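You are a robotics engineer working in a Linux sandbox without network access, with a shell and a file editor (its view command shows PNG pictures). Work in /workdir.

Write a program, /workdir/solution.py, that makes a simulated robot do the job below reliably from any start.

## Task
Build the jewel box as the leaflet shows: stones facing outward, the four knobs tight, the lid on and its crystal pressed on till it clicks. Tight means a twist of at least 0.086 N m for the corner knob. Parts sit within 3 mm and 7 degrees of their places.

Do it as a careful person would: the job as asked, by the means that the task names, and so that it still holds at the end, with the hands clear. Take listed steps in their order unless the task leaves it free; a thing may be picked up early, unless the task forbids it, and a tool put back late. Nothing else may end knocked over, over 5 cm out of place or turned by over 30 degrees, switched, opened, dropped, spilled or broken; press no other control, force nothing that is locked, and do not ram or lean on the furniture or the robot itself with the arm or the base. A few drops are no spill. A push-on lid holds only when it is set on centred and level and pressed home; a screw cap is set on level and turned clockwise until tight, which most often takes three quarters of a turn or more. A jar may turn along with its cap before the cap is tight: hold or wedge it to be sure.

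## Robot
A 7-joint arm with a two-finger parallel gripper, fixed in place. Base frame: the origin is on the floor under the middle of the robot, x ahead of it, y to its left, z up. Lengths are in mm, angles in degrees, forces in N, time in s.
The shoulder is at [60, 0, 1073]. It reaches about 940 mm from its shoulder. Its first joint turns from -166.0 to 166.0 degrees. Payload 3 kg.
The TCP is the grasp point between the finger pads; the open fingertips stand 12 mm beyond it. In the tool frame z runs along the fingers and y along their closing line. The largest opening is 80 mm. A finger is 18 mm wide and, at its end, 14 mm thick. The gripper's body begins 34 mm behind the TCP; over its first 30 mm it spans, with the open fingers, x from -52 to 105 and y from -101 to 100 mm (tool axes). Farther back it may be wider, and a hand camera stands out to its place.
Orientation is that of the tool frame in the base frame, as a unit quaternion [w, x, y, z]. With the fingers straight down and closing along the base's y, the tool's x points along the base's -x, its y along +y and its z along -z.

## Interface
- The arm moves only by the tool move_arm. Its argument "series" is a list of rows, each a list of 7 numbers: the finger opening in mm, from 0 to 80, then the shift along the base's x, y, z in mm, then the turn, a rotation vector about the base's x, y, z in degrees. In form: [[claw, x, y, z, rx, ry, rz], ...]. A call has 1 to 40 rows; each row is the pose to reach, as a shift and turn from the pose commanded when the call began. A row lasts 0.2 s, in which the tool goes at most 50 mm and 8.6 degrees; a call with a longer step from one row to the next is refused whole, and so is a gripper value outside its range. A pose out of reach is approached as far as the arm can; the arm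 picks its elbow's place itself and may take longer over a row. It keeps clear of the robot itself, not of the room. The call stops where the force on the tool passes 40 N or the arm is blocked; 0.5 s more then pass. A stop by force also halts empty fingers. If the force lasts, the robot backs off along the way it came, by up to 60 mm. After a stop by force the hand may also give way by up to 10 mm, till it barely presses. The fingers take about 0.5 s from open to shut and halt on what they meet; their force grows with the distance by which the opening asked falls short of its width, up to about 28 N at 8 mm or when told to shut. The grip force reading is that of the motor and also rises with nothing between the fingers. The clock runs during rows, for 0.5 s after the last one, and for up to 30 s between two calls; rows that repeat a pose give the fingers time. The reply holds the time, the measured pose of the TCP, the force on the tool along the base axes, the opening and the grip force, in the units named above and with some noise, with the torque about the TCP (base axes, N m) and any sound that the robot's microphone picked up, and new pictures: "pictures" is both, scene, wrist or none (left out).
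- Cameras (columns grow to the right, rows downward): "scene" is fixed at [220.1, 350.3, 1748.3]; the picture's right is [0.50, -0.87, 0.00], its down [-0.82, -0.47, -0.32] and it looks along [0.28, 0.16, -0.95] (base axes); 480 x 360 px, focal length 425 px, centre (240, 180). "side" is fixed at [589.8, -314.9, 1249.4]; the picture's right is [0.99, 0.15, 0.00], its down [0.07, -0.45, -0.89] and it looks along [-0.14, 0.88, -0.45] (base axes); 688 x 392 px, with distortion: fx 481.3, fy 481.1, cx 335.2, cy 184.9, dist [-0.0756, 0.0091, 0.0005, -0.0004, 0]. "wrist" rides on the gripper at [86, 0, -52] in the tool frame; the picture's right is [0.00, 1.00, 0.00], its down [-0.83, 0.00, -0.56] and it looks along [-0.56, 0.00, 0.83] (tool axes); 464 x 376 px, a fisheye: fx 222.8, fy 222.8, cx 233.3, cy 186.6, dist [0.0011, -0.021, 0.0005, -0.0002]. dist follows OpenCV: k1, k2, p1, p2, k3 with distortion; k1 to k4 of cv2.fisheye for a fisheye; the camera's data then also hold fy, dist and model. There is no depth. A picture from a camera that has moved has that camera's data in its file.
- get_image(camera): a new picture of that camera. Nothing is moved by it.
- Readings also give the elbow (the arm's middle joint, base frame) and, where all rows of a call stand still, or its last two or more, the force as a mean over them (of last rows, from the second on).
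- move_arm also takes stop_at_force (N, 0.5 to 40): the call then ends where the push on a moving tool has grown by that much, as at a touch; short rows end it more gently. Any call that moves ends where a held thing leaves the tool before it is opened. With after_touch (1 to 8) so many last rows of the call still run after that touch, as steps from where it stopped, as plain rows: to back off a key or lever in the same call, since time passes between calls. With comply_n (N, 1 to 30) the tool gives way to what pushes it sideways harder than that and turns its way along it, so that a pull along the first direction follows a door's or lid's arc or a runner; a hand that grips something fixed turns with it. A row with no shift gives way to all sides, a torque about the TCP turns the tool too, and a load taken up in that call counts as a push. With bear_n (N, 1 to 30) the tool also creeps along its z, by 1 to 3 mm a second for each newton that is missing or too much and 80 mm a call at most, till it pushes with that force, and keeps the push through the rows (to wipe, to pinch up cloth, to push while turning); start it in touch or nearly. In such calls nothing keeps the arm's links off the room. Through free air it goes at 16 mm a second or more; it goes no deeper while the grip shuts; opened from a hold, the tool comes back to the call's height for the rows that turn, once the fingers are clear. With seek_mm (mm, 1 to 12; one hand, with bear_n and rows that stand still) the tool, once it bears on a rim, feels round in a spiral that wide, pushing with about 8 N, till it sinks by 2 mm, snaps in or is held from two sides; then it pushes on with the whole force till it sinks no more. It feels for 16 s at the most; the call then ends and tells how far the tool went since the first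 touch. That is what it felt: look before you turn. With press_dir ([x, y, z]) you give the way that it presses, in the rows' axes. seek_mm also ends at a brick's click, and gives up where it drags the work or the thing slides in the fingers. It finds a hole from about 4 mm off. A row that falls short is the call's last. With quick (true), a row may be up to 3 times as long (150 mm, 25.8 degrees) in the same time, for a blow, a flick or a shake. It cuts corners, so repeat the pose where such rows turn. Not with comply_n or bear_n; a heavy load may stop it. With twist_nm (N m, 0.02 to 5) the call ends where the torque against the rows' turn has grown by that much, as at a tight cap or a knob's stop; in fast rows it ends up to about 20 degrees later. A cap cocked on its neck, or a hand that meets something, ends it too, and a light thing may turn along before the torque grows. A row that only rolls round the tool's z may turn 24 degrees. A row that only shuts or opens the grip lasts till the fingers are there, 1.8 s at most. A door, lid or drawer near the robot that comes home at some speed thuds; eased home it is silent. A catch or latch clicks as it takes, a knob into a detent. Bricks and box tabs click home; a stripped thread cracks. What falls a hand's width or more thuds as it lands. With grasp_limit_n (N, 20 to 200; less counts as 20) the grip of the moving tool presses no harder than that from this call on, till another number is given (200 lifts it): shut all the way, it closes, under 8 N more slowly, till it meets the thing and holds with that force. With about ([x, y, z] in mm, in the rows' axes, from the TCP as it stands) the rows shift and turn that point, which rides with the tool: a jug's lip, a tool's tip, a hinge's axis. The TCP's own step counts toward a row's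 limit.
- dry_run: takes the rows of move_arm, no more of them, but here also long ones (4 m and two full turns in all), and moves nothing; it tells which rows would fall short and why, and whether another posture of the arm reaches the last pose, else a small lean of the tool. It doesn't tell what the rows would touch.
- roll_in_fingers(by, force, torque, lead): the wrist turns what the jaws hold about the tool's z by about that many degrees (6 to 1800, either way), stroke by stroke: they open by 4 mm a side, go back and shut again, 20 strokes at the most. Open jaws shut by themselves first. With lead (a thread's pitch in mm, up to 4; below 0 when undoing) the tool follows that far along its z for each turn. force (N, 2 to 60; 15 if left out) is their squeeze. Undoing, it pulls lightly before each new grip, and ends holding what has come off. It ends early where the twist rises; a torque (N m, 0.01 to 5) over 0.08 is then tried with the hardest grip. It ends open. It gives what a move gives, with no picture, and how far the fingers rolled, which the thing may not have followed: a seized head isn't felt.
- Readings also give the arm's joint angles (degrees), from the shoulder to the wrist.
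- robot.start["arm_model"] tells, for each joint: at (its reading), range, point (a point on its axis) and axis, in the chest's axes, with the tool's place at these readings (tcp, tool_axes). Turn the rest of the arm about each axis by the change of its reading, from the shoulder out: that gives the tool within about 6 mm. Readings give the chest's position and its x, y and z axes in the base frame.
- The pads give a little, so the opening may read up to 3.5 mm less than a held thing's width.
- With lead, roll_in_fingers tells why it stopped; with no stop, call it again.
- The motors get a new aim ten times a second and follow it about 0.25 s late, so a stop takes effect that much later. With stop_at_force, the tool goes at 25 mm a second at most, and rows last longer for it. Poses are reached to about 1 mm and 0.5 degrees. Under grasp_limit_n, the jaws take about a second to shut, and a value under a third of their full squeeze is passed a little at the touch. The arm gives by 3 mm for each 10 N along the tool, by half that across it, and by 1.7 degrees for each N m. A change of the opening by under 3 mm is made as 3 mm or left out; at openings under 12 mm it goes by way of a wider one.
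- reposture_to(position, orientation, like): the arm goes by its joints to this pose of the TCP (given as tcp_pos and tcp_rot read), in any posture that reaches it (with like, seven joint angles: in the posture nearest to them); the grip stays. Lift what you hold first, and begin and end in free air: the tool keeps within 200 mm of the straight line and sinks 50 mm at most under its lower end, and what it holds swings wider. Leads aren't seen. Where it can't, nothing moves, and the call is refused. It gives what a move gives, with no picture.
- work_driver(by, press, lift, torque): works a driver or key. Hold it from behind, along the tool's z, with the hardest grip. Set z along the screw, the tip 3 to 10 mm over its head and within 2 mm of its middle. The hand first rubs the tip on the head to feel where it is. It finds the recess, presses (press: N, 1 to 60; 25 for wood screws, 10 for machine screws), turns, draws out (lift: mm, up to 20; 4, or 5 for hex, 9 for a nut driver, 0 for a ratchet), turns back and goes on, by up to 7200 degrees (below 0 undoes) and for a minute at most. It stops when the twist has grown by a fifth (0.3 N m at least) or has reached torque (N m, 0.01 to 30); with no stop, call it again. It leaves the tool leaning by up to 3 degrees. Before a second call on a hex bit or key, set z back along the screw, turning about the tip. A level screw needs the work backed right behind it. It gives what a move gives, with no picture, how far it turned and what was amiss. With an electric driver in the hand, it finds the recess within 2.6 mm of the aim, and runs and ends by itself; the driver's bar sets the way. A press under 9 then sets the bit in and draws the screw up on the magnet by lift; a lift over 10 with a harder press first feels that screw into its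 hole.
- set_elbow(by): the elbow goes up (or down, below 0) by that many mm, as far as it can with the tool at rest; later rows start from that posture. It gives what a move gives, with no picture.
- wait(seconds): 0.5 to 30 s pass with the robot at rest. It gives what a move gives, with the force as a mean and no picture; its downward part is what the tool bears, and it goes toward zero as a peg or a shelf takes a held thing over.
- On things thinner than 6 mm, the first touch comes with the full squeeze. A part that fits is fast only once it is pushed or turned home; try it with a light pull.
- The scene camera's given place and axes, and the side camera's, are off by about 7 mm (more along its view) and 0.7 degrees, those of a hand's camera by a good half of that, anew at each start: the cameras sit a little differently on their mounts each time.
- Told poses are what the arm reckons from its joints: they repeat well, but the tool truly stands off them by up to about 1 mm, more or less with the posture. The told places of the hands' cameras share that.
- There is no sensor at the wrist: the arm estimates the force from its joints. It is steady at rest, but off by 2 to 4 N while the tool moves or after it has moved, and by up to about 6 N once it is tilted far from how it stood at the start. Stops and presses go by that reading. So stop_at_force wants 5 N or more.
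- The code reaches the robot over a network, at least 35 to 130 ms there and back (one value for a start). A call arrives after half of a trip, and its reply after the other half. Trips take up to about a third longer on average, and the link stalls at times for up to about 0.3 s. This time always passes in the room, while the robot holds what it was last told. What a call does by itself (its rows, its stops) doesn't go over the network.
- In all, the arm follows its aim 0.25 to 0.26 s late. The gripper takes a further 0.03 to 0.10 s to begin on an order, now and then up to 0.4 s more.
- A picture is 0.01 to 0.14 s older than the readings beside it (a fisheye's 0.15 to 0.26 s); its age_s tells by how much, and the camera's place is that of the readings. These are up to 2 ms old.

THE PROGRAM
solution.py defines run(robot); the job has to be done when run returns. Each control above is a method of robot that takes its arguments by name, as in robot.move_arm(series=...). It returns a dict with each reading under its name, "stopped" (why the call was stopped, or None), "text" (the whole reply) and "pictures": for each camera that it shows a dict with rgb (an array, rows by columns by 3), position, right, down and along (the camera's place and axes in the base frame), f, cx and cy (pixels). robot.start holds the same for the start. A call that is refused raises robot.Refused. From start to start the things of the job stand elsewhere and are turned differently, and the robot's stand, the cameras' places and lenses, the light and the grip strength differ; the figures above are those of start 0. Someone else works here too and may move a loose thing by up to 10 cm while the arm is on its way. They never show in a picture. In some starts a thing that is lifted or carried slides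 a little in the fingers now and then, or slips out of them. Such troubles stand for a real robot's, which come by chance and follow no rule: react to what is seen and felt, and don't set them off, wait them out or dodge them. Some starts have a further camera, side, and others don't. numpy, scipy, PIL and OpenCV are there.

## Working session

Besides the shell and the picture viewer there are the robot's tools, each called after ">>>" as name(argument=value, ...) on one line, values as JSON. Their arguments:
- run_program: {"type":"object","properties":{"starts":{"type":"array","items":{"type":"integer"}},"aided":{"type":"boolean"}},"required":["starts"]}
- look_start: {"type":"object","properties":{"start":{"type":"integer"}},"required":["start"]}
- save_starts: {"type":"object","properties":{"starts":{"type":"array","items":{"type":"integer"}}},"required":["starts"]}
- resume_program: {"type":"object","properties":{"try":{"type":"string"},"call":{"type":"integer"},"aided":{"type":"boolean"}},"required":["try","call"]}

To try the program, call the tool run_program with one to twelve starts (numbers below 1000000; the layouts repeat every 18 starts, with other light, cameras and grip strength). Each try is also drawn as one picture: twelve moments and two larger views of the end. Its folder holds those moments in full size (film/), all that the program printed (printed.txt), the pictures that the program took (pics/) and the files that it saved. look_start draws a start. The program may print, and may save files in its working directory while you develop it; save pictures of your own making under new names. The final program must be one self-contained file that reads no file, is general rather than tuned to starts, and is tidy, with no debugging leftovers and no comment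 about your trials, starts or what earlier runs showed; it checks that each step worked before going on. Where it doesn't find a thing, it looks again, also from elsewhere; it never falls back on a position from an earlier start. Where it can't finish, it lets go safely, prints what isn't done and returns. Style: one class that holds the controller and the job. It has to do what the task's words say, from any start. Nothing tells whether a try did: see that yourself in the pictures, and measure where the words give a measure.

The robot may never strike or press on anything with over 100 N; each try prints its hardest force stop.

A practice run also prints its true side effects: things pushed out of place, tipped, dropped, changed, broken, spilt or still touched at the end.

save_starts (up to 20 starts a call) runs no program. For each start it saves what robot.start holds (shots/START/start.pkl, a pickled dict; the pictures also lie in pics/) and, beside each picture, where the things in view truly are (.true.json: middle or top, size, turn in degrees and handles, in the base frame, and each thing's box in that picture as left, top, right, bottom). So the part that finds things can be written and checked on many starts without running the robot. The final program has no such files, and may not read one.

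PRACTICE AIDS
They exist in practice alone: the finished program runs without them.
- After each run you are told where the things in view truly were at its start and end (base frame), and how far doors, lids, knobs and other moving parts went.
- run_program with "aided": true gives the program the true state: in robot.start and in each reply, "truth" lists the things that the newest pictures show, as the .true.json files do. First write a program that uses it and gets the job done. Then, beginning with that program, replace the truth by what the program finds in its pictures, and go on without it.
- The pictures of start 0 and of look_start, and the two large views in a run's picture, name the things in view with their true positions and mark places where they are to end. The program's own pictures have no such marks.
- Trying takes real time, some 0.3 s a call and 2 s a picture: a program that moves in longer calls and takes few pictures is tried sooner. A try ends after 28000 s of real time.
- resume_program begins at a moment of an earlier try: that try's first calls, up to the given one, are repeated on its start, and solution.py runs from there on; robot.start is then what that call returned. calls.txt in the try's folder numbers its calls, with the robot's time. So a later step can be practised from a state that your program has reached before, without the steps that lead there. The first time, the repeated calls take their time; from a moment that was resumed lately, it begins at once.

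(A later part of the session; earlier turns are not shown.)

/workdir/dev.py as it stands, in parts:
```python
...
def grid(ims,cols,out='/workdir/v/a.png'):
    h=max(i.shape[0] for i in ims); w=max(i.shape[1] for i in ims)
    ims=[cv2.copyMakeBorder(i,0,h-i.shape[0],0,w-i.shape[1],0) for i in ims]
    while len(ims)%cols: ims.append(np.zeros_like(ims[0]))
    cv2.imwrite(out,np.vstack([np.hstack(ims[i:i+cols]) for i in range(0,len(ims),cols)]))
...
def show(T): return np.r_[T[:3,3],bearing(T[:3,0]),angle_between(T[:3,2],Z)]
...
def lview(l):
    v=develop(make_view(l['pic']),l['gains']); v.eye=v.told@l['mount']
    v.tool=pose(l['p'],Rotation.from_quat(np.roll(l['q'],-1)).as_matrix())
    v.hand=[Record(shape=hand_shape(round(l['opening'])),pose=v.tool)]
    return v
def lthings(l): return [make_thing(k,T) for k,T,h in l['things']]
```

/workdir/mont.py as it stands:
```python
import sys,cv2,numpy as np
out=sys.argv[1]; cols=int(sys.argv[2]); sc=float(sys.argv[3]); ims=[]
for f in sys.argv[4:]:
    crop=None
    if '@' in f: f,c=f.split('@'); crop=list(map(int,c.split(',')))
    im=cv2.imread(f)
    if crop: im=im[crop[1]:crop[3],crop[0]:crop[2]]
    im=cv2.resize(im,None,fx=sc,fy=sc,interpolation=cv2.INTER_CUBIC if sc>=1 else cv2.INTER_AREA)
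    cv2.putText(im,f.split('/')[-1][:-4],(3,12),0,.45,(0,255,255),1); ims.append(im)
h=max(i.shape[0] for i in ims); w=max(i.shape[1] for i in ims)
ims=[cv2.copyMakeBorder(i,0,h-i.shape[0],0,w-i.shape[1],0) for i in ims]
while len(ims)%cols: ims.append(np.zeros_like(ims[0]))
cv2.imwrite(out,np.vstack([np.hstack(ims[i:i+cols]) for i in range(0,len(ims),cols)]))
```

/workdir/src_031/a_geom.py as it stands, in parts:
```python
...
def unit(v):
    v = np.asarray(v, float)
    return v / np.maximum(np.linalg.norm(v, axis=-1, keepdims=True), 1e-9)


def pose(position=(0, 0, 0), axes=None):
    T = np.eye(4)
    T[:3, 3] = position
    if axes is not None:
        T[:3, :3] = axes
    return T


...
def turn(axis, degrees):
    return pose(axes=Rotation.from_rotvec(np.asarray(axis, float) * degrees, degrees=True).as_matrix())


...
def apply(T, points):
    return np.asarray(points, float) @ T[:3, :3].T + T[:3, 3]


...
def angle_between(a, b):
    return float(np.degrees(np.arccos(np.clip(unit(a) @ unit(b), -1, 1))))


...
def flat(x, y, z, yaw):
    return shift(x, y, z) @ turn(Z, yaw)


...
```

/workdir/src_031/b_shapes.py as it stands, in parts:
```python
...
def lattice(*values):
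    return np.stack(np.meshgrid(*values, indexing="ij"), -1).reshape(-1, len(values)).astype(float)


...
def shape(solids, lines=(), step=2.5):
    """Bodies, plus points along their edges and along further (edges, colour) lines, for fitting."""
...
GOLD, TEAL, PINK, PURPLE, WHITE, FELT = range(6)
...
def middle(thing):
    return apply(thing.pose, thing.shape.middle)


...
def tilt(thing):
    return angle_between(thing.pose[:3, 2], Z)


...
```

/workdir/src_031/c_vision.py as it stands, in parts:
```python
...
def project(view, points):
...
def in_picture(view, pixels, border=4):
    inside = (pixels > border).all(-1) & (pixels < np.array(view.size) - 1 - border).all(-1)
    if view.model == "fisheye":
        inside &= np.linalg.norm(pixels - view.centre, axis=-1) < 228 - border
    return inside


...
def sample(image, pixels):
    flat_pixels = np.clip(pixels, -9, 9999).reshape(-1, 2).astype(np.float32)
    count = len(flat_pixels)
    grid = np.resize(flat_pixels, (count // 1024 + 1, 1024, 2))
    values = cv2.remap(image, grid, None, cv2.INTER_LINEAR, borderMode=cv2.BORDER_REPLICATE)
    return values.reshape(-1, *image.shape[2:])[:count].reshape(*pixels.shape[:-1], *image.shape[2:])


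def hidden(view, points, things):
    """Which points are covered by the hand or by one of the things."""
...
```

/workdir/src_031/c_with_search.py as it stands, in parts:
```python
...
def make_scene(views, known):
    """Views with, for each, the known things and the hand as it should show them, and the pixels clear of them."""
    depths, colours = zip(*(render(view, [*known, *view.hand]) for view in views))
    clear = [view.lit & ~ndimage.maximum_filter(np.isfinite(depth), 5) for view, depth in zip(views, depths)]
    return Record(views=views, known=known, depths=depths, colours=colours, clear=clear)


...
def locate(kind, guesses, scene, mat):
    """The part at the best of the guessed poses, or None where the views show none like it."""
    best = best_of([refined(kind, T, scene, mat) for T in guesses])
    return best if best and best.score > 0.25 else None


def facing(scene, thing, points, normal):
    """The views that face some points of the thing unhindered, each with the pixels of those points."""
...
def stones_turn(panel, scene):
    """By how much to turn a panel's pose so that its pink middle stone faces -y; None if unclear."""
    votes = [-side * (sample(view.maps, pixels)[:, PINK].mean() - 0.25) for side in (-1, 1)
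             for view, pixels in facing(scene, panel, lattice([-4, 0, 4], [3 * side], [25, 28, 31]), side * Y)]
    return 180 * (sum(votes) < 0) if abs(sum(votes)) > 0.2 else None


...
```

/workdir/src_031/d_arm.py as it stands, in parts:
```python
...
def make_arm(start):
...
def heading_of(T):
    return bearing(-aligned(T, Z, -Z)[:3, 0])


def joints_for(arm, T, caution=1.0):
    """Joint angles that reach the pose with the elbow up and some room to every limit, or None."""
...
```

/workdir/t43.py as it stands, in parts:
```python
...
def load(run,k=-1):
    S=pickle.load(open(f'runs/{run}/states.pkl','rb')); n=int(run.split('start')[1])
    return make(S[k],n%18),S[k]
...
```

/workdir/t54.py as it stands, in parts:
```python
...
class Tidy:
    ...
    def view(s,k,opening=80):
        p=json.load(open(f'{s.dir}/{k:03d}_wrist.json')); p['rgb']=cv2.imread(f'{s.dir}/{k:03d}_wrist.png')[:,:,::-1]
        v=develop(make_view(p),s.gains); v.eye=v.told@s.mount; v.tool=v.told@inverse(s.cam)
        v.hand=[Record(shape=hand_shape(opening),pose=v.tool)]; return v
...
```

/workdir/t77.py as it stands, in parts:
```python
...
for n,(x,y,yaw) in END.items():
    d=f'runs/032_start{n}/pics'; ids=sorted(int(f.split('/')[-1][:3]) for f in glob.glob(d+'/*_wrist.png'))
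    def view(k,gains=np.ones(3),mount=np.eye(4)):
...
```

>>> run_program(starts=[14400,14402,14407,14409,14411,14413,14415,14417,14405,14408])

```text
start 14400: the program ran to its end; ended at 1933 s after 490 calls; force stops 0; side effects: none; picture: runs/033_start14400/film.png
truly, at the start (base frame, mm): marble base middle [531.0, 544.0, 791.0], turned -145.0 degrees; corner post middle [613.0, 471.0, 776.0], turned 47.0 degrees; corner post middle [562.0, 353.0, 776.0], turned 106.0 degrees; corner post middle [476.0, 423.0, 776.0], turned -133.0 degrees; corner post middle [742.0, 240.0, 750.0], turned 171.0 degrees; long panel middle [282.0, 572.0, 776.0], turned -44.0 degrees; short panel middle [248.0, 731.0, 776.0], turned -44.0 degrees; long panel middle [345.0, 637.0, 776.0], turned -44.0 degrees; short panel middle [311.0, 796.0, 776.0], turned -44.0 degrees; long divider middle [408.0, 701.0, 770.0], turned -44.0 degrees; short divider middle [186.0, 667.0, 770.0], turned -44.0 degrees; jewel box lid middle [373.0, 446.0, 762.0], turned -64.0 degrees; top frame middle [726.0, 378.0, 763.0], turned -44.0 degrees; corner knob middle [634.0, 318.0, 758.0], turned 12.0 degrees; corner knob middle [677.0, 291.0, 758.0], turned -36.0 degrees; corner knob middle [462.0, 290.0, 750.0], turned 106.0 degrees
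truly, at the end (base frame, mm): marble base middle [532.0, 542.0, 791.0], turned -146.0 degrees; corner post middle [554.0, 607.0, 793.0], turned -146.0 degrees; corner post middle [509.0, 477.0, 793.0], turned 35.0 degrees; corner post middle [462.0, 544.0, 793.0], turned -55.0 degrees; corner post middle [601.0, 540.0, 793.0], turned 124.0 degrees; long panel middle [508.0, 575.0, 793.0], turned -145.0 degrees; short panel middle [486.0, 510.0, 793.0], turned -55.0 degrees; long panel middle [555.0, 509.0, 793.0], turned 34.0 degrees; short panel middle [578.0, 573.0, 793.0], turned 125.0 degrees; long divider middle [532.0, 542.0, 787.0], turned -146.0 degrees; short divider middle [532.0, 541.0, 787.0], turned -56.0 degrees; jewel box lid middle [532.0, 542.0, 836.0], turned 34.0 degrees; top frame middle [532.0, 542.0, 824.0], turned -146.0 degrees; corner knob middle [462.0, 544.0, 837.0], turned 42.0 degrees; corner knob middle [509.0, 477.0, 837.0], turned 80.0 degrees; corner knob middle [601.0, 540.0, 837.0], turned -175.0 degrees
Setback: the long panel slipped out of the fingers.
Setback: the short panel slipped out of the fingers.
The jewel box is built.

start 14402: the program ran to its end; ended at 1377 s after 428 calls; force stops 0; side effects: none; picture: runs/033_start14402/film.png
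truly, at the start (base frame, mm): marble base middle [321.0, 473.0, 791.0], turned -44.0 degrees; corner post middle [468.0, 114.0, 776.0], turned -144.0 degrees; corner post middle [439.0, 316.0, 776.0], turned -111.0 degrees; corner post middle [473.0, 405.0, 776.0], turned -141.0 degrees; corner post middle [460.0, 165.0, 776.0], turned 49.0 degrees; long panel middle [84.0, 465.0, 776.0], turned -44.0 degrees; short panel middle [50.0, 624.0, 776.0], turned -44.0 degrees; long panel middle [147.0, 530.0, 776.0], turned -44.0 degrees; short panel middle [112.0, 688.0, 776.0], turned -44.0 degrees; long divider middle [209.0, 595.0, 770.0], turned -44.0 degrees; short divider middle [-13.0, 559.0, 770.0], turned -44.0 degrees; jewel box lid middle [212.0, 324.0, 762.0], turned 46.0 degrees; top frame middle [528.0, 272.0, 763.0], turned -44.0 degrees; corner knob middle [255.0, 208.0, 749.0], turned -42.0 degrees; corner knob middle [472.0, 462.0, 749.0], turned 150.0 degrees; corner knob middle [319.0, 151.0, 749.0], turned -40.0 degrees
truly, at the end (base frame, mm): marble base middle [323.0, 471.0, 791.0], turned -46.0 degrees; corner post middle [332.0, 403.0, 793.0], turned 44.0 degrees; corner post middle [314.0, 540.0, 793.0], turned -136.0 degrees; corner post middle [391.0, 459.0, 793.0], turned 133.0 degrees; corner post middle [255.0, 483.0, 793.0], turned -46.0 degrees; long panel middle [353.0, 500.0, 793.0], turned 134.0 degrees; short panel middle [285.0, 512.0, 793.0], turned -136.0 degrees; long panel middle [294.0, 443.0, 793.0], turned -47.0 degrees; short panel middle [362.0, 431.0, 793.0], turned 44.0 degrees; long divider middle [323.0, 472.0, 787.0], turned -46.0 degrees; short divider middle [324.0, 472.0, 787.0], turned -136.0 degrees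; jewel box lid middle [212.0, 325.0, 762.0], turned 46.0 degrees; top frame middle [323.0, 471.0, 824.0], turned -47.0 degrees; corner knob middle [314.0, 540.0, 837.0], turned -42.0 degrees; corner knob middle [491.0, 156.0, 757.0], turned -121.0 degrees; corner knob middle [117.0, 492.0, 757.0], turned 21.0 degrees
Setback: it found no way there; nothing moved.
Setback: it found no way there; nothing moved.
Setback: it found no way there; nothing moved.
Setback: it found no way there; nothing moved.
Setback: it found no way there; nothing moved.
Setback: it found no way there; nothing moved.
Setback: it found no way there; nothing moved.
Setback: it found no way there; nothing moved.
Setback: it found no way there; nothing moved.
Setback: it found no way there; nothing moved.
Setback: it found no way there; nothing moved.
Setback: it found no way there; nothing moved.
Setback: it found no way there; nothing moved.
Setback: it found no way there; nothing moved.
Not done: knob, knob, lid, crystal.
Setback: it found no way there; nothing moved.
Setback: it found no way there; nothing moved.
Setback: it found no way there; nothing moved.
Setback: it found no way there; nothing moved.
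Setback: it found no way there; nothing moved.
Setback: it found no way there; nothing moved.
Setback: the arm stopped on its way: out of reach.
Setback: it found no way there; nothing moved.
Setback: the arm stopped on its way: out of reach.
Setback: it found no way there; nothing moved.
Setback: the arm stopped on its way: out of reach.
Setback: it found no way there; nothing moved.
Setback: the arm stopped on its way: out of reach.
Setback: it found no way there; nothing moved.

start 14407: the program ran to its end; ended at 1985 s after 494 calls; force stops 0; side effects: none; picture: runs/033_start14407/film.png
truly, at the start (base frame, mm): marble base middle [378.0, 626.0, 791.0], turned -45.0 degrees; corner post middle [516.0, 560.0, 776.0], turned -153.0 degrees; corner post middle [603.0, 261.0, 768.0], turned -87.0 degrees; corner post middle [191.0, 643.0, 776.0], turned 124.0 degrees; corner post middle [667.0, 505.0, 750.0], turned 85.0 degrees; long panel middle [141.0, 622.0, 776.0], turned -45.0 degrees; short panel middle [110.0, 781.0, 776.0], turned -45.0 degrees; long panel middle [205.0, 686.0, 776.0], turned -45.0 degrees; short panel middle [173.0, 845.0, 776.0], turned -45.0 degrees; long divider middle [269.0, 750.0, 770.0], turned -45.0 degrees; short divider middle [46.0, 718.0, 770.0], turned -45.0 degrees; jewel box lid middle [99.0, 585.0, 760.0], turned -46.0 degrees; top frame middle [582.0, 422.0, 763.0], turned -45.0 degrees; corner knob middle [507.0, 278.0, 758.0], turned 86.0 degrees; corner knob middle [431.0, 235.0, 750.0], turned -20.0 degrees; corner knob middle [285.0, 674.0, 758.0], turned -156.0 degrees
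truly, at the end (base frame, mm): marble base middle [378.0, 622.0, 791.0], turned -45.0 degrees; corner post middle [447.0, 611.0, 793.0], turned 133.0 degrees; corner post middle [389.0, 553.0, 793.0], turned 45.0 degrees; corner post middle [368.0, 690.0, 793.0], turned -134.0 degrees; corner post middle [310.0, 632.0, 793.0], turned -45.0 degrees; long panel middle [408.0, 650.0, 793.0], turned 135.0 degrees; short panel middle [339.0, 661.0, 793.0], turned -135.0 degrees; long panel middle [350.0, 593.0, 793.0], turned -45.0 degrees; short panel middle [418.0, 582.0, 793.0], turned 45.0 degrees; long divider middle [379.0, 621.0, 787.0], turned -45.0 degrees; short divider middle [378.0, 621.0, 787.0], turned -135.0 degrees; jewel box lid middle [378.0, 620.0, 836.0], turned 135.0 degrees; top frame middle [378.0, 621.0, 824.0], turned -45.0 degrees; corner knob middle [310.0, 633.0, 837.0], turned 36.0 degrees; corner knob middle [389.0, 553.0, 837.0], turned -50.0 degrees; corner knob middle [368.0, 690.0, 837.0], turned 94.0 degrees
The jewel box is built.

start 14409: the program ran to its end; ended at 1898 s after 468 calls; force stops 0; side effects: none; picture: runs/033_start14409/film.png
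truly, at the start (base frame, mm): marble base middle [511.0, 449.0, 791.0], turned 70.0 degrees; corner post middle [476.0, 287.0, 776.0], turned -150.0 degrees; corner post middle [655.0, 68.0, 750.0], turned 43.0 degrees; corner post middle [302.0, 579.0, 776.0], turned -3.0 degrees; corner post middle [516.0, 211.0, 776.0], turned -167.0 degrees; long panel middle [247.0, 460.0, 776.0], turned -45.0 degrees; short panel middle [216.0, 620.0, 776.0], turned -45.0 degrees; long panel middle [311.0, 524.0, 776.0], turned -45.0 degrees; short panel middle [280.0, 683.0, 776.0], turned -45.0 degrees; long divider middle [375.0, 587.0, 770.0], turned -45.0 degrees; short divider middle [152.0, 556.0, 770.0], turned -45.0 degrees; jewel box lid middle [349.0, 347.0, 762.0], turned -108.0 degrees; top frame middle [686.0, 258.0, 763.0], turned -45.0 degrees; corner knob middle [385.0, 223.0, 749.0], turned -71.0 degrees; corner knob middle [653.0, 167.0, 758.0], turned -35.0 degrees; corner knob middle [544.0, 133.0, 758.0], turned -55.0 degrees
truly, at the end (base frame, mm): marble base middle [510.0, 449.0, 791.0], turned 69.0 degrees; corner post middle [492.0, 516.0, 793.0], turned -112.0 degrees; corner post middle [568.0, 486.0, 793.0], turned 159.0 degrees; corner post middle [528.0, 382.0, 793.0], turned 69.0 degrees; corner post middle [452.0, 412.0, 793.0], turned -21.0 degrees; long panel middle [471.0, 464.0, 793.0], turned -111.0 degrees; short panel middle [490.0, 398.0, 793.0], turned -21.0 degrees; long panel middle [548.0, 435.0, 793.0], turned 69.0 degrees; short panel middle [530.0, 501.0, 793.0], turned 159.0 degrees; long divider middle [510.0, 449.0, 787.0], turned -111.0 degrees; short divider middle [509.0, 449.0, 787.0], turned -21.0 degrees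; jewel box lid middle [510.0, 449.0, 836.0], turned -111.0 degrees; top frame middle [510.0, 448.0, 824.0], turned -111.0 degrees; corner knob middle [569.0, 487.0, 837.0], turned -4.0 degrees; corner knob middle [452.0, 411.0, 837.0], turned 24.0 degrees; corner knob middle [529.0, 382.0, 837.0], turned 54.0 degrees
The jewel box is built.

start 14411: the program ran to its end; ended at 1784 s after 421 calls; force stops 1, the hardest at 40 N; side effects: none; picture: runs/033_start14411/film.png
truly, at the start (base frame, mm): marble base middle [368.0, 435.0, 791.0], turned -43.0 degrees; corner post middle [511.0, 100.0, 776.0], turned -63.0 degrees; corner post middle [477.0, 184.0, 776.0], turned 105.0 degrees; corner post middle [313.0, 581.0, 776.0], turned 163.0 degrees; corner post middle [434.0, 89.0, 776.0], turned 144.0 degrees; long panel middle [132.0, 424.0, 776.0], turned -43.0 degrees; short panel middle [95.0, 582.0, 776.0], turned -43.0 degrees; long panel middle [193.0, 490.0, 776.0], turned -43.0 degrees; short panel middle [156.0, 647.0, 776.0], turned -43.0 degrees; long divider middle [255.0, 555.0, 770.0], turned -43.0 degrees; short divider middle [33.0, 516.0, 770.0], turned -43.0 degrees; jewel box lid middle [174.0, 313.0, 761.0], turned 50.0 degrees; top frame middle [579.0, 239.0, 763.0], turned -43.0 degrees; corner knob middle [367.0, 239.0, 758.0], turned -88.0 degrees; corner knob middle [240.0, 283.0, 758.0], turned -4.0 degrees; corner knob middle [567.0, 122.0, 758.0], turned -89.0 degrees
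truly, at the end (base frame, mm): marble base middle [368.0, 435.0, 791.0], turned -43.0 degrees; corner post middle [381.0, 367.0, 793.0], turned 47.0 degrees; corner post middle [356.0, 503.0, 793.0], turned -132.0 degrees; corner post middle [437.0, 426.0, 793.0], turned 137.0 degrees; corner post middle [300.0, 443.0, 793.0], turned -43.0 degrees; long panel middle [396.0, 465.0, 793.0], turned 136.0 degrees; short panel middle [328.0, 474.0, 793.0], turned -133.0 degrees; long panel middle [341.0, 405.0, 793.0], turned -43.0 degrees; short panel middle [408.0, 397.0, 793.0], turned 46.0 degrees; long divider middle [368.0, 435.0, 787.0], turned -43.0 degrees; short divider middle [369.0, 435.0, 787.0], turned -134.0 degrees; jewel box lid middle [369.0, 435.0, 836.0], turned -43.0 degrees; top frame middle [369.0, 434.0, 824.0], turned -43.0 degrees; corner knob middle [437.0, 426.0, 837.0], turned -54.0 degrees; corner knob middle [381.0, 366.0, 837.0], turned 110.0 degrees; corner knob middle [300.0, 443.0, 837.0], turned -13.0 degrees
Setback: the arm stopped on its way: stopped in row 1: the force on the tool passed its limit at 40 N (the readings are from after the stop); the commanded pose is now the measured one.
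The jewel box is built.

start 14413: the program ran to its end; ended at 2097 s after 552 calls; force stops 0; side effects: none; picture: runs/033_start14413/film.png
truly, at the start (base frame, mm): marble base middle [308.0, 555.0, 791.0], turned -45.0 degrees; corner post middle [153.0, 526.0, 776.0], turned 125.0 degrees; corner post middle [403.0, 608.0, 750.0], turned 89.0 degrees; corner post middle [276.0, 712.0, 768.0], turned -18.0 degrees; corner post middle [278.0, 402.0, 776.0], turned -53.0 degrees; long panel middle [71.0, 552.0, 776.0], turned -45.0 degrees; short panel middle [39.0, 711.0, 776.0], turned -45.0 degrees; long panel middle [134.0, 615.0, 776.0], turned -45.0 degrees; short panel middle [103.0, 774.0, 776.0], turned -45.0 degrees; long divider middle [198.0, 679.0, 770.0], turned -45.0 degrees; short divider middle [-25.0, 647.0, 770.0], turned -45.0 degrees; jewel box lid middle [382.0, 204.0, 762.0], turned 40.0 degrees; top frame middle [511.0, 351.0, 763.0], turned -45.0 degrees; corner knob middle [132.0, 477.0, 758.0], turned -146.0 degrees; corner knob middle [202.0, 617.0, 758.0], turned -91.0 degrees; corner knob middle [286.0, 258.0, 750.0], turned -116.0 degrees
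truly, at the end (base frame, mm): marble base middle [300.0, 554.0, 791.0], turned -43.0 degrees; corner post middle [287.0, 623.0, 793.0], turned -134.0 degrees; corner post middle [313.0, 486.0, 793.0], turned 48.0 degrees; corner post middle [231.0, 562.0, 793.0], turned -43.0 degrees; corner post middle [369.0, 546.0, 793.0], turned 138.0 degrees; long panel middle [328.0, 584.0, 793.0], turned 137.0 degrees; short panel middle [260.0, 593.0, 793.0], turned -133.0 degrees; long panel middle [273.0, 525.0, 793.0], turned -43.0 degrees; short panel middle [342.0, 516.0, 793.0], turned 47.0 degrees; long divider middle [300.0, 554.0, 787.0], turned -43.0 degrees; short divider middle [300.0, 555.0, 787.0], turned -133.0 degrees; jewel box lid middle [300.0, 553.0, 836.0], turned -43.0 degrees; top frame middle [300.0, 554.0, 824.0], turned -43.0 degrees; corner knob middle [369.0, 546.0, 837.0], turned -151.0 degrees; corner knob middle [231.0, 562.0, 837.0], turned 88.0 degrees; corner knob middle [287.0, 622.0, 837.0], turned -68.0 degrees
Setback: the post slipped out of the fingers.
Setback: the short panel slipped out of the fingers.
Setback: the lid does not sit as it should.
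The jewel box is built.

start 14415: the program ran to its end; ended at 1773 s after 431 calls; force stops 0; side effects: none; picture: runs/033_start14415/film.png
truly, at the start (base frame, mm): marble base middle [454.0, 575.0, 791.0], turned -132.0 degrees; corner post middle [597.0, 526.0, 768.0], turned 86.0 degrees; corner post middle [499.0, 247.0, 776.0], turned 153.0 degrees; corner post middle [340.0, 744.0, 776.0], turned -170.0 degrees; corner post middle [458.0, 271.0, 776.0], turned 120.0 degrees; long panel middle [187.0, 566.0, 776.0], turned -46.0 degrees; short panel middle [157.0, 726.0, 776.0], turned -46.0 degrees; long panel middle [252.0, 629.0, 776.0], turned -46.0 degrees; short panel middle [221.0, 789.0, 776.0], turned -46.0 degrees; long divider middle [316.0, 692.0, 770.0], turned -46.0 degrees; short divider middle [93.0, 663.0, 770.0], turned -46.0 degrees; jewel box lid middle [318.0, 411.0, 762.0], turned -134.0 degrees; top frame middle [625.0, 361.0, 763.0], turned -46.0 degrees; corner knob middle [480.0, 342.0, 758.0], turned 42.0 degrees; corner knob middle [511.0, 451.0, 758.0], turned -172.0 degrees; corner knob middle [682.0, 429.0, 750.0], turned -68.0 degrees
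truly, at the end (base frame, mm): marble base middle [454.0, 575.0, 791.0], turned -132.0 degrees; corner post middle [461.0, 644.0, 793.0], turned -132.0 degrees; corner post middle [522.0, 589.0, 793.0], turned 138.0 degrees; corner post middle [386.0, 561.0, 793.0], turned -42.0 degrees; corner post middle [447.0, 506.0, 793.0], turned 48.0 degrees; long panel middle [424.0, 602.0, 793.0], turned -132.0 degrees; short panel middle [417.0, 534.0, 793.0], turned -41.0 degrees; long panel middle [485.0, 548.0, 793.0], turned 48.0 degrees; short panel middle [492.0, 616.0, 793.0], turned 138.0 degrees; long divider middle [454.0, 576.0, 787.0], turned -132.0 degrees; short divider middle [454.0, 575.0, 787.0], turned -42.0 degrees; jewel box lid middle [455.0, 575.0, 836.0], turned -132.0 degrees; top frame middle [454.0, 575.0, 824.0], turned -132.0 degrees; corner knob middle [447.0, 506.0, 837.0], turned 37.0 degrees; corner knob middle [461.0, 644.0, 837.0], turned 95.0 degrees; corner knob middle [522.0, 589.0, 837.0], turned 18.0 degrees
Setback: the long panel slipped out of the fingers.
The jewel box is built.

start 14417: the program ran to its end; ended at 1723 s after 424 calls; force stops 0; side effects: none; picture: runs/033_start14417/film.png
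truly, at the start (base frame, mm): marble base middle [343.0, 520.0, 791.0], turned -45.0 degrees; corner post middle [518.0, 473.0, 768.0], turned 176.0 degrees; corner post middle [83.0, 491.0, 776.0], turned -121.0 degrees; corner post middle [485.0, 430.0, 776.0], turned 14.0 degrees; corner post middle [283.0, 646.0, 776.0], turned 140.0 degrees; long panel middle [106.0, 516.0, 776.0], turned -45.0 degrees; short panel middle [74.0, 675.0, 776.0], turned -45.0 degrees; long panel middle [170.0, 580.0, 776.0], turned -45.0 degrees; short panel middle [138.0, 739.0, 776.0], turned -45.0 degrees; long divider middle [233.0, 643.0, 770.0], turned -45.0 degrees; short divider middle [11.0, 612.0, 770.0], turned -45.0 degrees; jewel box lid middle [174.0, 371.0, 761.0], turned 162.0 degrees; top frame middle [547.0, 316.0, 763.0], turned -45.0 degrees; corner knob middle [299.0, 401.0, 758.0], turned 117.0 degrees; corner knob middle [500.0, 522.0, 751.0], turned 62.0 degrees; corner knob middle [483.0, 265.0, 758.0], turned -96.0 degrees
truly, at the end (base frame, mm): marble base middle [345.0, 515.0, 791.0], turned -45.0 degrees; corner post middle [276.0, 525.0, 793.0], turned -45.0 degrees; corner post middle [355.0, 446.0, 793.0], turned 45.0 degrees; corner post middle [334.0, 583.0, 793.0], turned -134.0 degrees; corner post middle [414.0, 504.0, 793.0], turned 135.0 degrees; long panel middle [374.0, 544.0, 793.0], turned 135.0 degrees; short panel middle [305.0, 555.0, 793.0], turned -135.0 degrees; long panel middle [316.0, 486.0, 793.0], turned -45.0 degrees; short panel middle [385.0, 475.0, 793.0], turned 45.0 degrees; long divider middle [345.0, 514.0, 787.0], turned -45.0 degrees; short divider middle [345.0, 515.0, 787.0], turned -135.0 degrees; jewel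 box lid middle [345.0, 516.0, 836.0], turned 135.0 degrees; top frame middle [345.0, 515.0, 824.0], turned -45.0 degrees; corner knob middle [413.0, 504.0, 837.0], turned -164.0 degrees; corner knob middle [334.0, 583.0, 837.0], turned -96.0 degrees; corner knob middle [276.0, 525.0, 837.0], turned -66.0 degrees
The jewel box is built.

start 14405: the program ran to its end; ended at 1893 s after 472 calls; force stops 0; side effects: none; picture: runs/033_start14405/film.png
truly, at the start (base frame, mm): marble base middle [335.0, 464.0, 791.0], turned -48.0 degrees; corner post middle [340.0, 90.0, 750.0], turned -61.0 degrees; corner post middle [284.0, 279.0, 776.0], turned 28.0 degrees; corner post middle [180.0, 321.0, 776.0], turned -15.0 degrees; corner post middle [358.0, 198.0, 776.0], turned -85.0 degrees; long panel middle [99.0, 472.0, 776.0], turned -48.0 degrees; short panel middle [74.0, 632.0, 776.0], turned -48.0 degrees; long panel middle [165.0, 532.0, 776.0], turned -48.0 degrees; short panel middle [141.0, 693.0, 776.0], turned -48.0 degrees; long divider middle [232.0, 593.0, 770.0], turned -48.0 degrees; short divider middle [8.0, 571.0, 770.0], turned -48.0 degrees; jewel box lid middle [225.0, 363.0, 762.0], turned -48.0 degrees; top frame middle [529.0, 251.0, 763.0], turned -48.0 degrees; corner knob middle [479.0, 179.0, 758.0], turned -89.0 degrees; corner knob middle [432.0, 484.0, 750.0], turned 115.0 degrees; corner knob middle [366.0, 128.0, 758.0], turned -132.0 degrees
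truly, at the end (base frame, mm): marble base middle [335.0, 463.0, 791.0], turned -47.0 degrees; corner post middle [343.0, 394.0, 793.0], turned 43.0 degrees; corner post middle [404.0, 449.0, 793.0], turned 132.0 degrees; corner post middle [327.0, 532.0, 793.0], turned -137.0 degrees; corner post middle [267.0, 476.0, 793.0], turned -47.0 degrees; long panel middle [366.0, 490.0, 793.0], turned 133.0 degrees; short panel middle [298.0, 504.0, 793.0], turned 43.0 degrees; long panel middle [305.0, 434.0, 793.0], turned -47.0 degrees; short panel middle [374.0, 422.0, 793.0], turned 43.0 degrees; long divider middle [336.0, 463.0, 787.0], turned -47.0 degrees; short divider middle [336.0, 463.0, 787.0], turned -137.0 degrees; jewel box lid middle [336.0, 464.0, 836.0], turned -47.0 degrees; top frame middle [336.0, 463.0, 824.0], turned -47.0 degrees; corner knob middle [267.0, 476.0, 837.0], turned -54.0 degrees; corner knob middle [403.0, 449.0, 837.0], turned -152.0 degrees; corner knob middle [343.0, 394.0, 837.0], turned -55.0 degrees
Setback: the long panel slipped out of the fingers.
Setback: the short panel slipped out of the fingers.
The jewel box is built.

start 14408: the program ran to its end; ended at 1965 s after 478 calls; force stops 0; side effects: none; picture: runs/033_start14408/film.png
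truly, at the start (base frame, mm): marble base middle [343.0, 450.0, 791.0], turned -45.0 degrees; corner post middle [339.0, 246.0, 776.0], turned 23.0 degrees; corner post middle [450.0, 349.0, 776.0], turned 73.0 degrees; corner post middle [404.0, 194.0, 776.0], turned 148.0 degrees; corner post middle [307.0, 365.0, 776.0], turned -14.0 degrees; long panel middle [106.0, 446.0, 776.0], turned -45.0 degrees; short panel middle [75.0, 605.0, 776.0], turned -45.0 degrees; long panel middle [170.0, 510.0, 776.0], turned -45.0 degrees; short panel middle [138.0, 669.0, 776.0], turned -45.0 degrees; long divider middle [234.0, 573.0, 770.0], turned -45.0 degrees; short divider middle [11.0, 542.0, 770.0], turned -45.0 degrees; jewel box lid middle [340.0, 125.0, 759.0], turned 129.0 degrees; top frame middle [547.0, 246.0, 763.0], turned -45.0 degrees; corner knob middle [105.0, 368.0, 750.0], turned 93.0 degrees; corner knob middle [229.0, 231.0, 749.0], turned 157.0 degrees; corner knob middle [560.0, 73.0, 749.0], turned 56.0 degrees
truly, at the end (base frame, mm): marble base middle [343.0, 450.0, 791.0], turned -45.0 degrees; corner post middle [275.0, 461.0, 793.0], turned -45.0 degrees; corner post middle [333.0, 519.0, 793.0], turned -136.0 degrees; corner post middle [353.0, 381.0, 793.0], turned 45.0 degrees; corner post middle [412.0, 439.0, 793.0], turned 134.0 degrees; long panel middle [372.0, 478.0, 793.0], turned 134.0 degrees; short panel middle [304.0, 490.0, 793.0], turned -136.0 degrees; long panel middle [314.0, 422.0, 793.0], turned -46.0 degrees; short panel middle [382.0, 410.0, 793.0], turned 44.0 degrees; long divider middle [343.0, 450.0, 787.0], turned -45.0 degrees; short divider middle [344.0, 451.0, 787.0], turned -136.0 degrees; jewel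 box lid middle [344.0, 450.0, 836.0], turned 135.0 degrees; top frame middle [343.0, 450.0, 824.0], turned -45.0 degrees; corner knob middle [412.0, 439.0, 837.0], turned 11.0 degrees; corner knob middle [275.0, 461.0, 837.0], turned 39.0 degrees; corner knob middle [353.0, 381.0, 837.0], turned -30.0 degrees
The jewel box is built.
```

```bash
cd /workdir; sed -n '335,430p' runs/033_start14402/calls.txt | cut -c1-60 | tr '\n' ';'; echo; ls runs/033_start14402/pics | tail -14 | tr '\n' ' '; echo; ls runs/033_start14405/pics/*_wrist.png | sed 's/.*\///;s/_wrist.png//' | tr '\n' ' '; cat runs/033_start14402/pics/$(ls runs/033_start14402/pics | grep json | tail -1)
```

```text
335 1070.9 s move_arm;336 1074.0 s move_arm;337 1081.5 s roll_in_fingers;338 1140.6 s roll_in_fingers;339 1223.6 s roll_in_fingers;340 1235.3 s roll_in_fingers;341 1236.9 s move_arm;342 1238.0 s move_arm;343 1240.7 s move_arm;344 1242.2 s move_arm;345 1243.7 s move_arm;346 1246.9 s move_arm;347 1250.1 s move_arm;348 1253.3 s move_arm;349 1259.4 s move_arm;350 1260.6 s reposture_to;351 1264.6 s move_arm;352 1268.6 s move_arm;353 1276.1 s move_arm;354 1278.7 s move_arm;355 1279.8 s move_arm;356 1282.0 s move_arm;357 1286.0 s move_arm;358 1289.0 s move_arm;359 1290.1 s move_arm;360 1291.7 s move_arm;361 1293.6 s move_arm;362 1297.7 s move_arm;363 1302.3 s move_arm;364 1305.0 s move_arm;365 1310.0 s reposture_to;366 1314.7 s move_arm;367 1316.1 s move_arm;368 1318.5 s move_arm;369 1319.6 s move_arm;370 1321.8 s move_arm;371 1323.3 s move_arm;372 1324.9 s move_arm;373 1326.5 s move_arm;374 1327.7 s move_arm;375 1328.9 s move_arm;376 1330.1 s move_arm;377 1331.3 s move_arm;378 1332.5 s move_arm;379 1333.7 s move_arm;380 1334.9 s move_arm;381 1336.1 s move_arm;382 1337.3 s move_arm;383 1338.5 s move_arm;384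 1339.8 s move_arm;385 1341.0 s move_arm;386 1342.2 s move_arm;387 1343.4 s move_arm;388 1344.6 s move_arm;389 1345.8 s move_arm;390 1347.0 s move_arm;391 1349.0 s move_arm;392 1350.5 s move_arm;393 1352.4 s move_arm;394 1354.0 s move_arm;395 1355.9 s move_arm;396 1356.7 s move_arm;397 1357.9 s move_arm;398 1358.7 s move_arm;399 1359.8 s move_arm;400 1364.4 s move_arm;401 1369.7 s move_arm;402 1374.3 s move_arm;403 1375.5 s move_arm;404 1377.1 s move_arm;
404_wrist.json 404_wrist.png 405_wrist.json 405_wrist.png 406_wrist.json 406_wrist.png 415_wrist.json 415_wrist.png 416_wrist.json 416_wrist.png 418_wrist.json 418_wrist.png 421_wrist.json 421_wrist.png 
000 003 005 006 008 011 012 014 015 017 022 024 028 031 034 036 046 048 051 052 057 065 067 068 070 071 074 078 085 088 089 091 093 095 100 107 109 110 113 114 117 125 128 130 133 143 144 145 147 153 160 162 163 164 165 168 172 179 181 187 190 192 194 201 202 204 206 212 218 221 226 227 228 232 236 242 245 252 254 255 259 263 266 267 268 271 285 286 287 291 295 303 306 313 315 316 318 323 329 333 337 338 341 344 347 350 358 360 366 367 368 369 373 378 383 384 386 387 389 393 406 407 409 410 411 413 415 416 421 434 435 436 437 438 439 440 442 446 461 462 464 465 466 468 470 472 477 490 491 492 495 496 497 498 499 503 508 510 511 512 513 515 520 527 529 {"position": [150.7, 396.8, 800.5], "right": [-0.9335, -0.3587, -0.0044], "down": [-0.165, 0.4185, 0.8931], "along": [-0.3186, 0.8344, -0.4498], "f": 222.8, "cx": 233.3, "cy": 186.6, "fy": 222.8, "dist": [0.0011, -0.021, 0.0005, -0.0002], "model": "fisheye", "age_s": 0.197}
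```

>>> save_starts(starts=[14402,14405,14411,14413])

```text
shots/14402: start.pkl, pics/000_scene.true.json, pics/000_wrist.true.json, pics/000_side.true.json
shots/14405: start.pkl, pics/000_scene.true.json, pics/000_wrist.true.json, pics/000_side.true.json
shots/14411: start.pkl, pics/000_scene.true.json, pics/000_wrist.true.json, pics/000_side.true.json
shots/14413: start.pkl, pics/000_scene.true.json, pics/000_wrist.true.json, pics/000_side.true.json
```

View /workdir/runs/033_start14402/film.png

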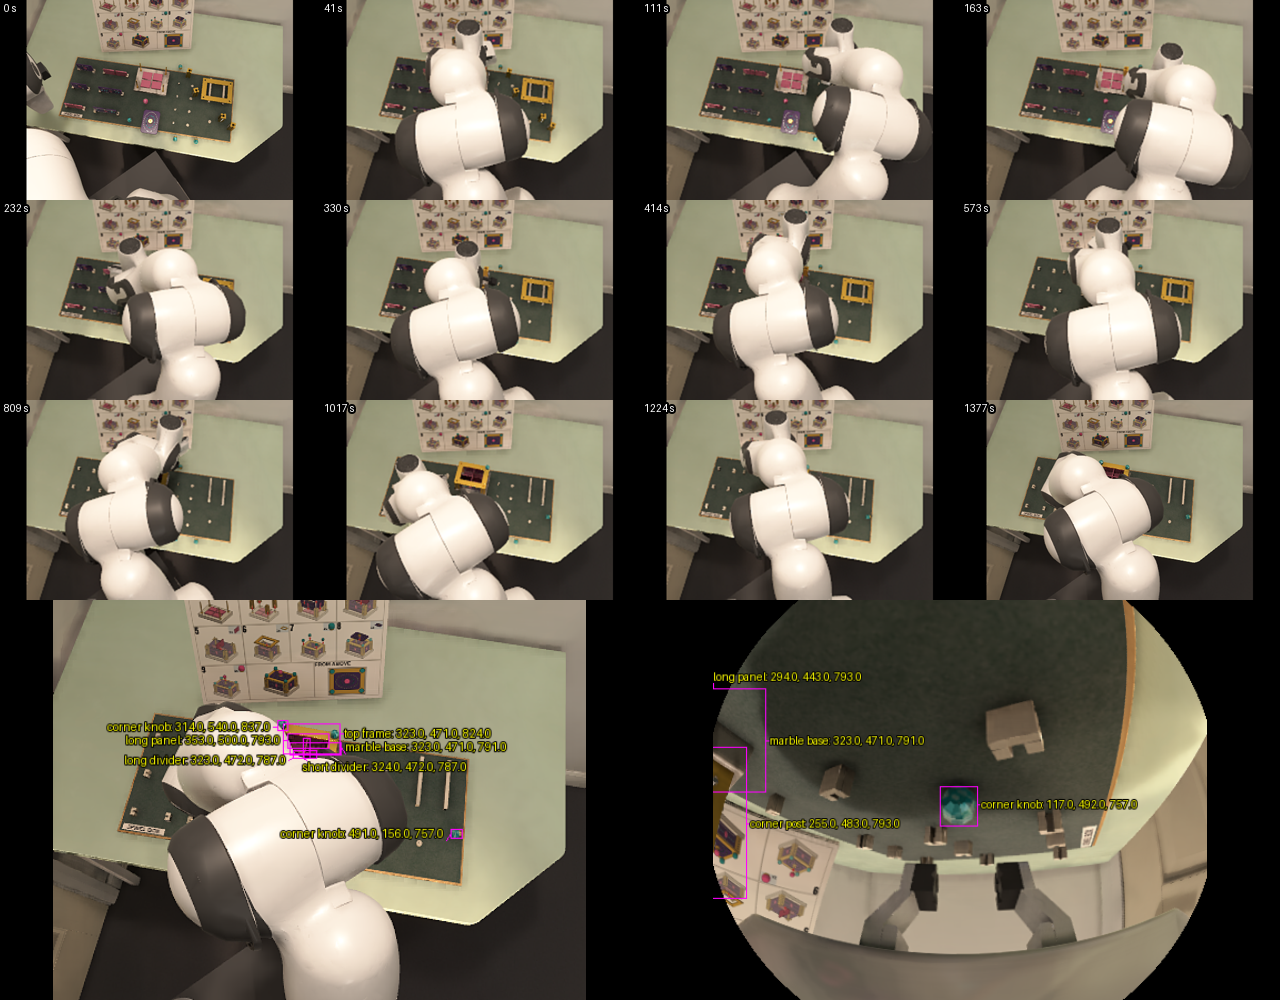

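```bash
cd /workdir && cat > t78.py <<'E'
from t54 import *
for run,lo,hi in (('033_start14402',385,430),('033_start14405',195,300)):
    r=Tidy(run); arm=make_arm(r.start)
    for k in r.ids:
        if lo<=k<=hi:
            T=r.view(k).tool; j=joints_for(arm,T,0); print(run[-5:],k,T[:3,3].round(),'head',round(heading_of(T)),'lean',round(angle_between(T[:3,2],-Z)),None if j is None or '02' not in run[-2:] else j.round())
E
python t78.py; python mont.py v/a.png 6 0.62 $(for k in 212 218 221 226 227 228 232 236 242 245 252 254 255 259 263 266 267 268 271 285 286 287 291 295; do echo runs/033_start14405/pics/${k}_wrist.png; done)
```

```text
14402 398 [323. 470. 889.] head -19 lean 0 [ 61.  15.   0. 130.   0.  36.  80.]
14402 399 [322. 471. 889.] head 71 lean 0 [ 61.  15.   0. 129.  -0.  36. -10.]
14402 400 [323. 471. 889.] head 161 lean 0 [ 61.  15.   0. 129.  -1.  36. -99.]
14402 401 [323. 471. 888.] head -114 lean 0 [  61.   14.    0.  130.   -1.   35. -184.]
14402 402 [353. 170. 818.] head -155 lean 0 [  30.    2.    0.  167.    1.   11. -176.]
14402 404 [354. 171. 818.] head 85 lean 0 [ 30.   2.   0. 166.   1.  11. -56.]
14402 405 [353. 171. 818.] head -35 lean 0 [ 30.   2.   0. 167.   1.  11.  64.]
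14402 406 [318. 152. 788.] head 56 lean 14 [ 30.   7.   0. 164. -16.  23. -11.]
14402 415 [113. 496. 826.] head 139 lean 0 [ 84.  18.   0. 137.   0.  25. -55.]
14402 416 [113. 496. 826.] head 19 lean 0 [ 84.  18.   0. 137.   1.  25.  64.]
14402 418 [113. 496. 826.] head -101 lean 0 [  84.   18.    0.  137.   -1.   25. -175.]
14402 421 [114. 491. 797.] head 111 lean 29 [  89.   23.    0.  134.  114.   11. -134.]
14405 201 [ 99. 473. 863.] head 140 lean 0 None
14405 202 [ 99. 473. 863.] head 20 lean 0 None
14405 204 [ 99. 474. 863.] head -100 lean 0 None
14405 206 [ 97. 471. 834.] head 132 lean 11 None
14405 212 [366. 493. 904.] head -47 lean 10 None
14405 218 [336. 465. 874.] head 39 lean 0 None
14405 221 [336. 466. 873.] head -171 lean 0 None
14405 226 [140. 693. 863.] head 18 lean 0 None
14405 227 [141. 694. 863.] head 138 lean 0 None
14405 228 [141. 695. 863.] head -102 lean 0 None
14405 232 [142. 692. 834.] head 132 lean 0 None
14405 236 [375. 425. 905.] head -138 lean 0 None
14405 242 [337. 465. 874.] head -171 lean 0 None
14405 245 [336. 464. 874.] head 40 lean 0 None
14405 252 [ 74. 632. 862.] head -96 lean 0 None
14405 254 [ 75. 632. 863.] head 144 lean 0 None
14405 255 [ 73. 632. 863.] head 24 lean 0 None
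14405 259 [ 75. 632. 833.] head 132 lean 0 None
14405 263 [244. 537. 905.] head 64 lean 0 None
14405 266 [244. 536. 877.] head 6 lean 0 None
14405 267 [244. 537. 862.] head 126 lean 0 None
14405 268 [245. 537. 863.] head -114 lean 0 None
14405 271 [199. 552. 792.] head -148 lean 47 None
14405 285 [ 74. 634. 862.] head -96 lean 0 None
14405 286 [ 74. 633. 863.] head 144 lean 0 None
14405 287 [ 73. 633. 862.] head 24 lean 0 None
14405 291 [ 73. 632. 833.] head 132 lean 0 None
14405 295 [298. 506. 905.] head -137 lean 0 None
```

View /workdir/v/a.png

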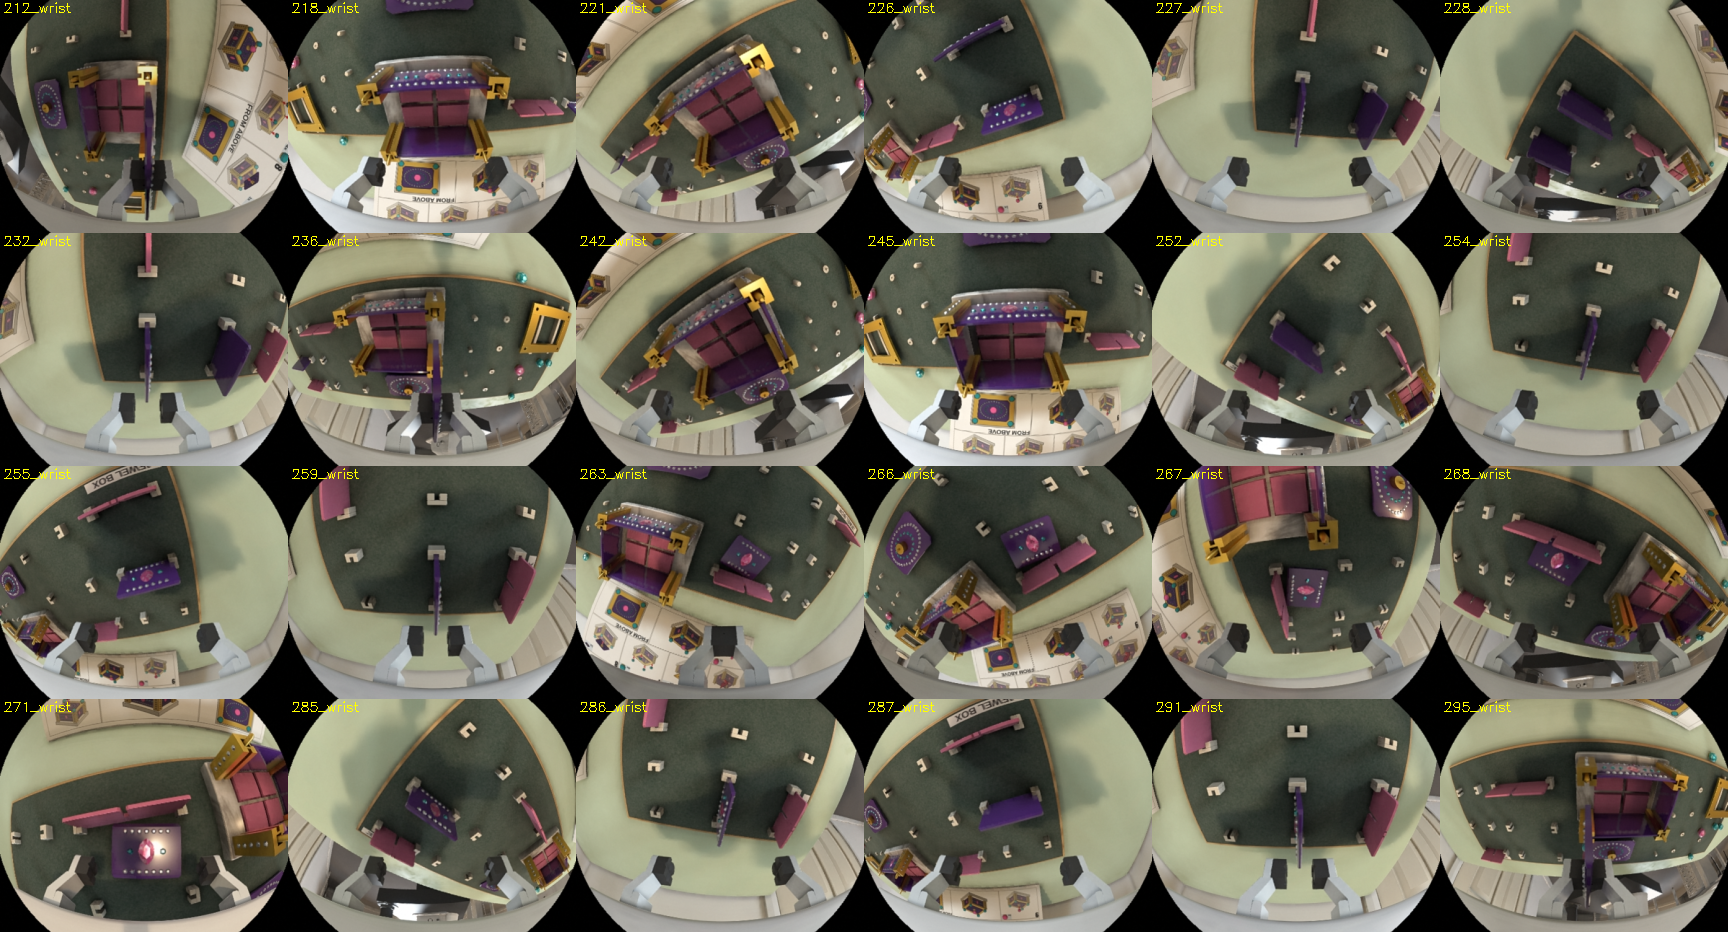

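```bash
cd /workdir && cat > t79.py <<'E'
from t54 import *
D=[]
def faces(tag,panel,V,known):
    sc=Record(views=V,known=known); L=panel.shape.size[0]
    for side in (-1,1):
        for v,px in facing(sc,panel,lattice([-4,0,4],[3*side],[25,28,31]),side*Y):
            xs=np.arange(-28,28.1,1); zs=np.arange(55,-.1,-1); P=np.stack([np.tile(xs,(len(zs),1)),np.full((len(zs),len(xs)),2.5*side),np.tile(zs[:,None],(1,len(xs)))],-1)
            W=apply(panel.pose,P); q=project(v,W); ok=(in_picture(v,q).ravel()&~hidden(v,W.reshape(-1,3),known)).reshape(q.shape[:2])
            D.append(dict(tag=tag,side=side,rgb=sample(v.rgb,q),ok=ok,pink=sample(v.maps,px)[:,PINK].mean(),cos=unit(v.eye[:3,3]-middle(panel))@panel.pose[:3,1]*side,seat=tag[-1]))
r=Tidy('033_start14405'); V=[r.view(k) for k in (285,286,287)]; sc=make_scene(V,[])
p=locate('short panel',[flat(74,632,748,-48)],sc,r.mat); print(stones_turn(p,sc),show(p.pose)); p.pose=p.pose@turn(Z,180)
faces(('14405',0,False),p,V,[]); print([(d['side'],round(float(d['pink']),2),round(d['cos'],2)) for d in D])
for run in sorted(glob.glob('runs/02[24]_*'))[int(sys.argv[1])::2]:
    L=pickle.load(open(run+'/log.pkl','rb'))
    for l in L:
        if 'panel' not in l['name'] or l['opening']<70: continue
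        th=lthings(l); v=None
        for t,seat in zip(th,l['seats']):
            if 'panel' in t.kind and tilt(t)<5 and np.linalg.norm((middle(t)-l['p'])[:2])<(70 if seat is not None else 25):
                v=v or lview(l); faces((run[-4:],int(l['time']),seat is not None),t,[v],[o for o in th if o is not t])
    del L
pickle.dump(D,open(f'v/faces{sys.argv[1]}.pkl','wb')); print(len(D))
E
python t79.py 1 > /dev/null & python t79.py 0; wait; python - <<'E'
from dev import *
D=pickle.load(open('v/faces0.pkl','rb'))+pickle.load(open('v/faces1.pkl','rb'))[3:]
rng=np.random.default_rng(0); ims=[]
for seat in (False,True):
    for side in (-1,1):
        S=[d for d in D if d['seat']==seat and d['side']==side]; print(seat,side,len(S))
        pick=[d for d in S if d['tag'][0]=='14405']; pick+=[S[i] for i in rng.permutation(len(S))[:30-len(pick)]]
        for d in pick:
            im=cv2.resize((np.clip(d['rgb']*1.4,0,1)*255*np.where(d['ok'],1,.5)[...,None]).astype(np.uint8)[:,:,::-1],None,fx=2,fy=2); cv2.putText(im,'%.2f'%d['cos'],(2,40),0,.35,(0,255,255)); ims.append(im)
grid(ims,15)
E
```

```text
180 [ 73.03 632.16 748.   -48.18   0.  ]
[(-1, 1.0, np.float64(0.39)), (1, 0.0, np.float64(0.5))]
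207
False -1 62
False 1 63
True -1 82
True 1 213
```

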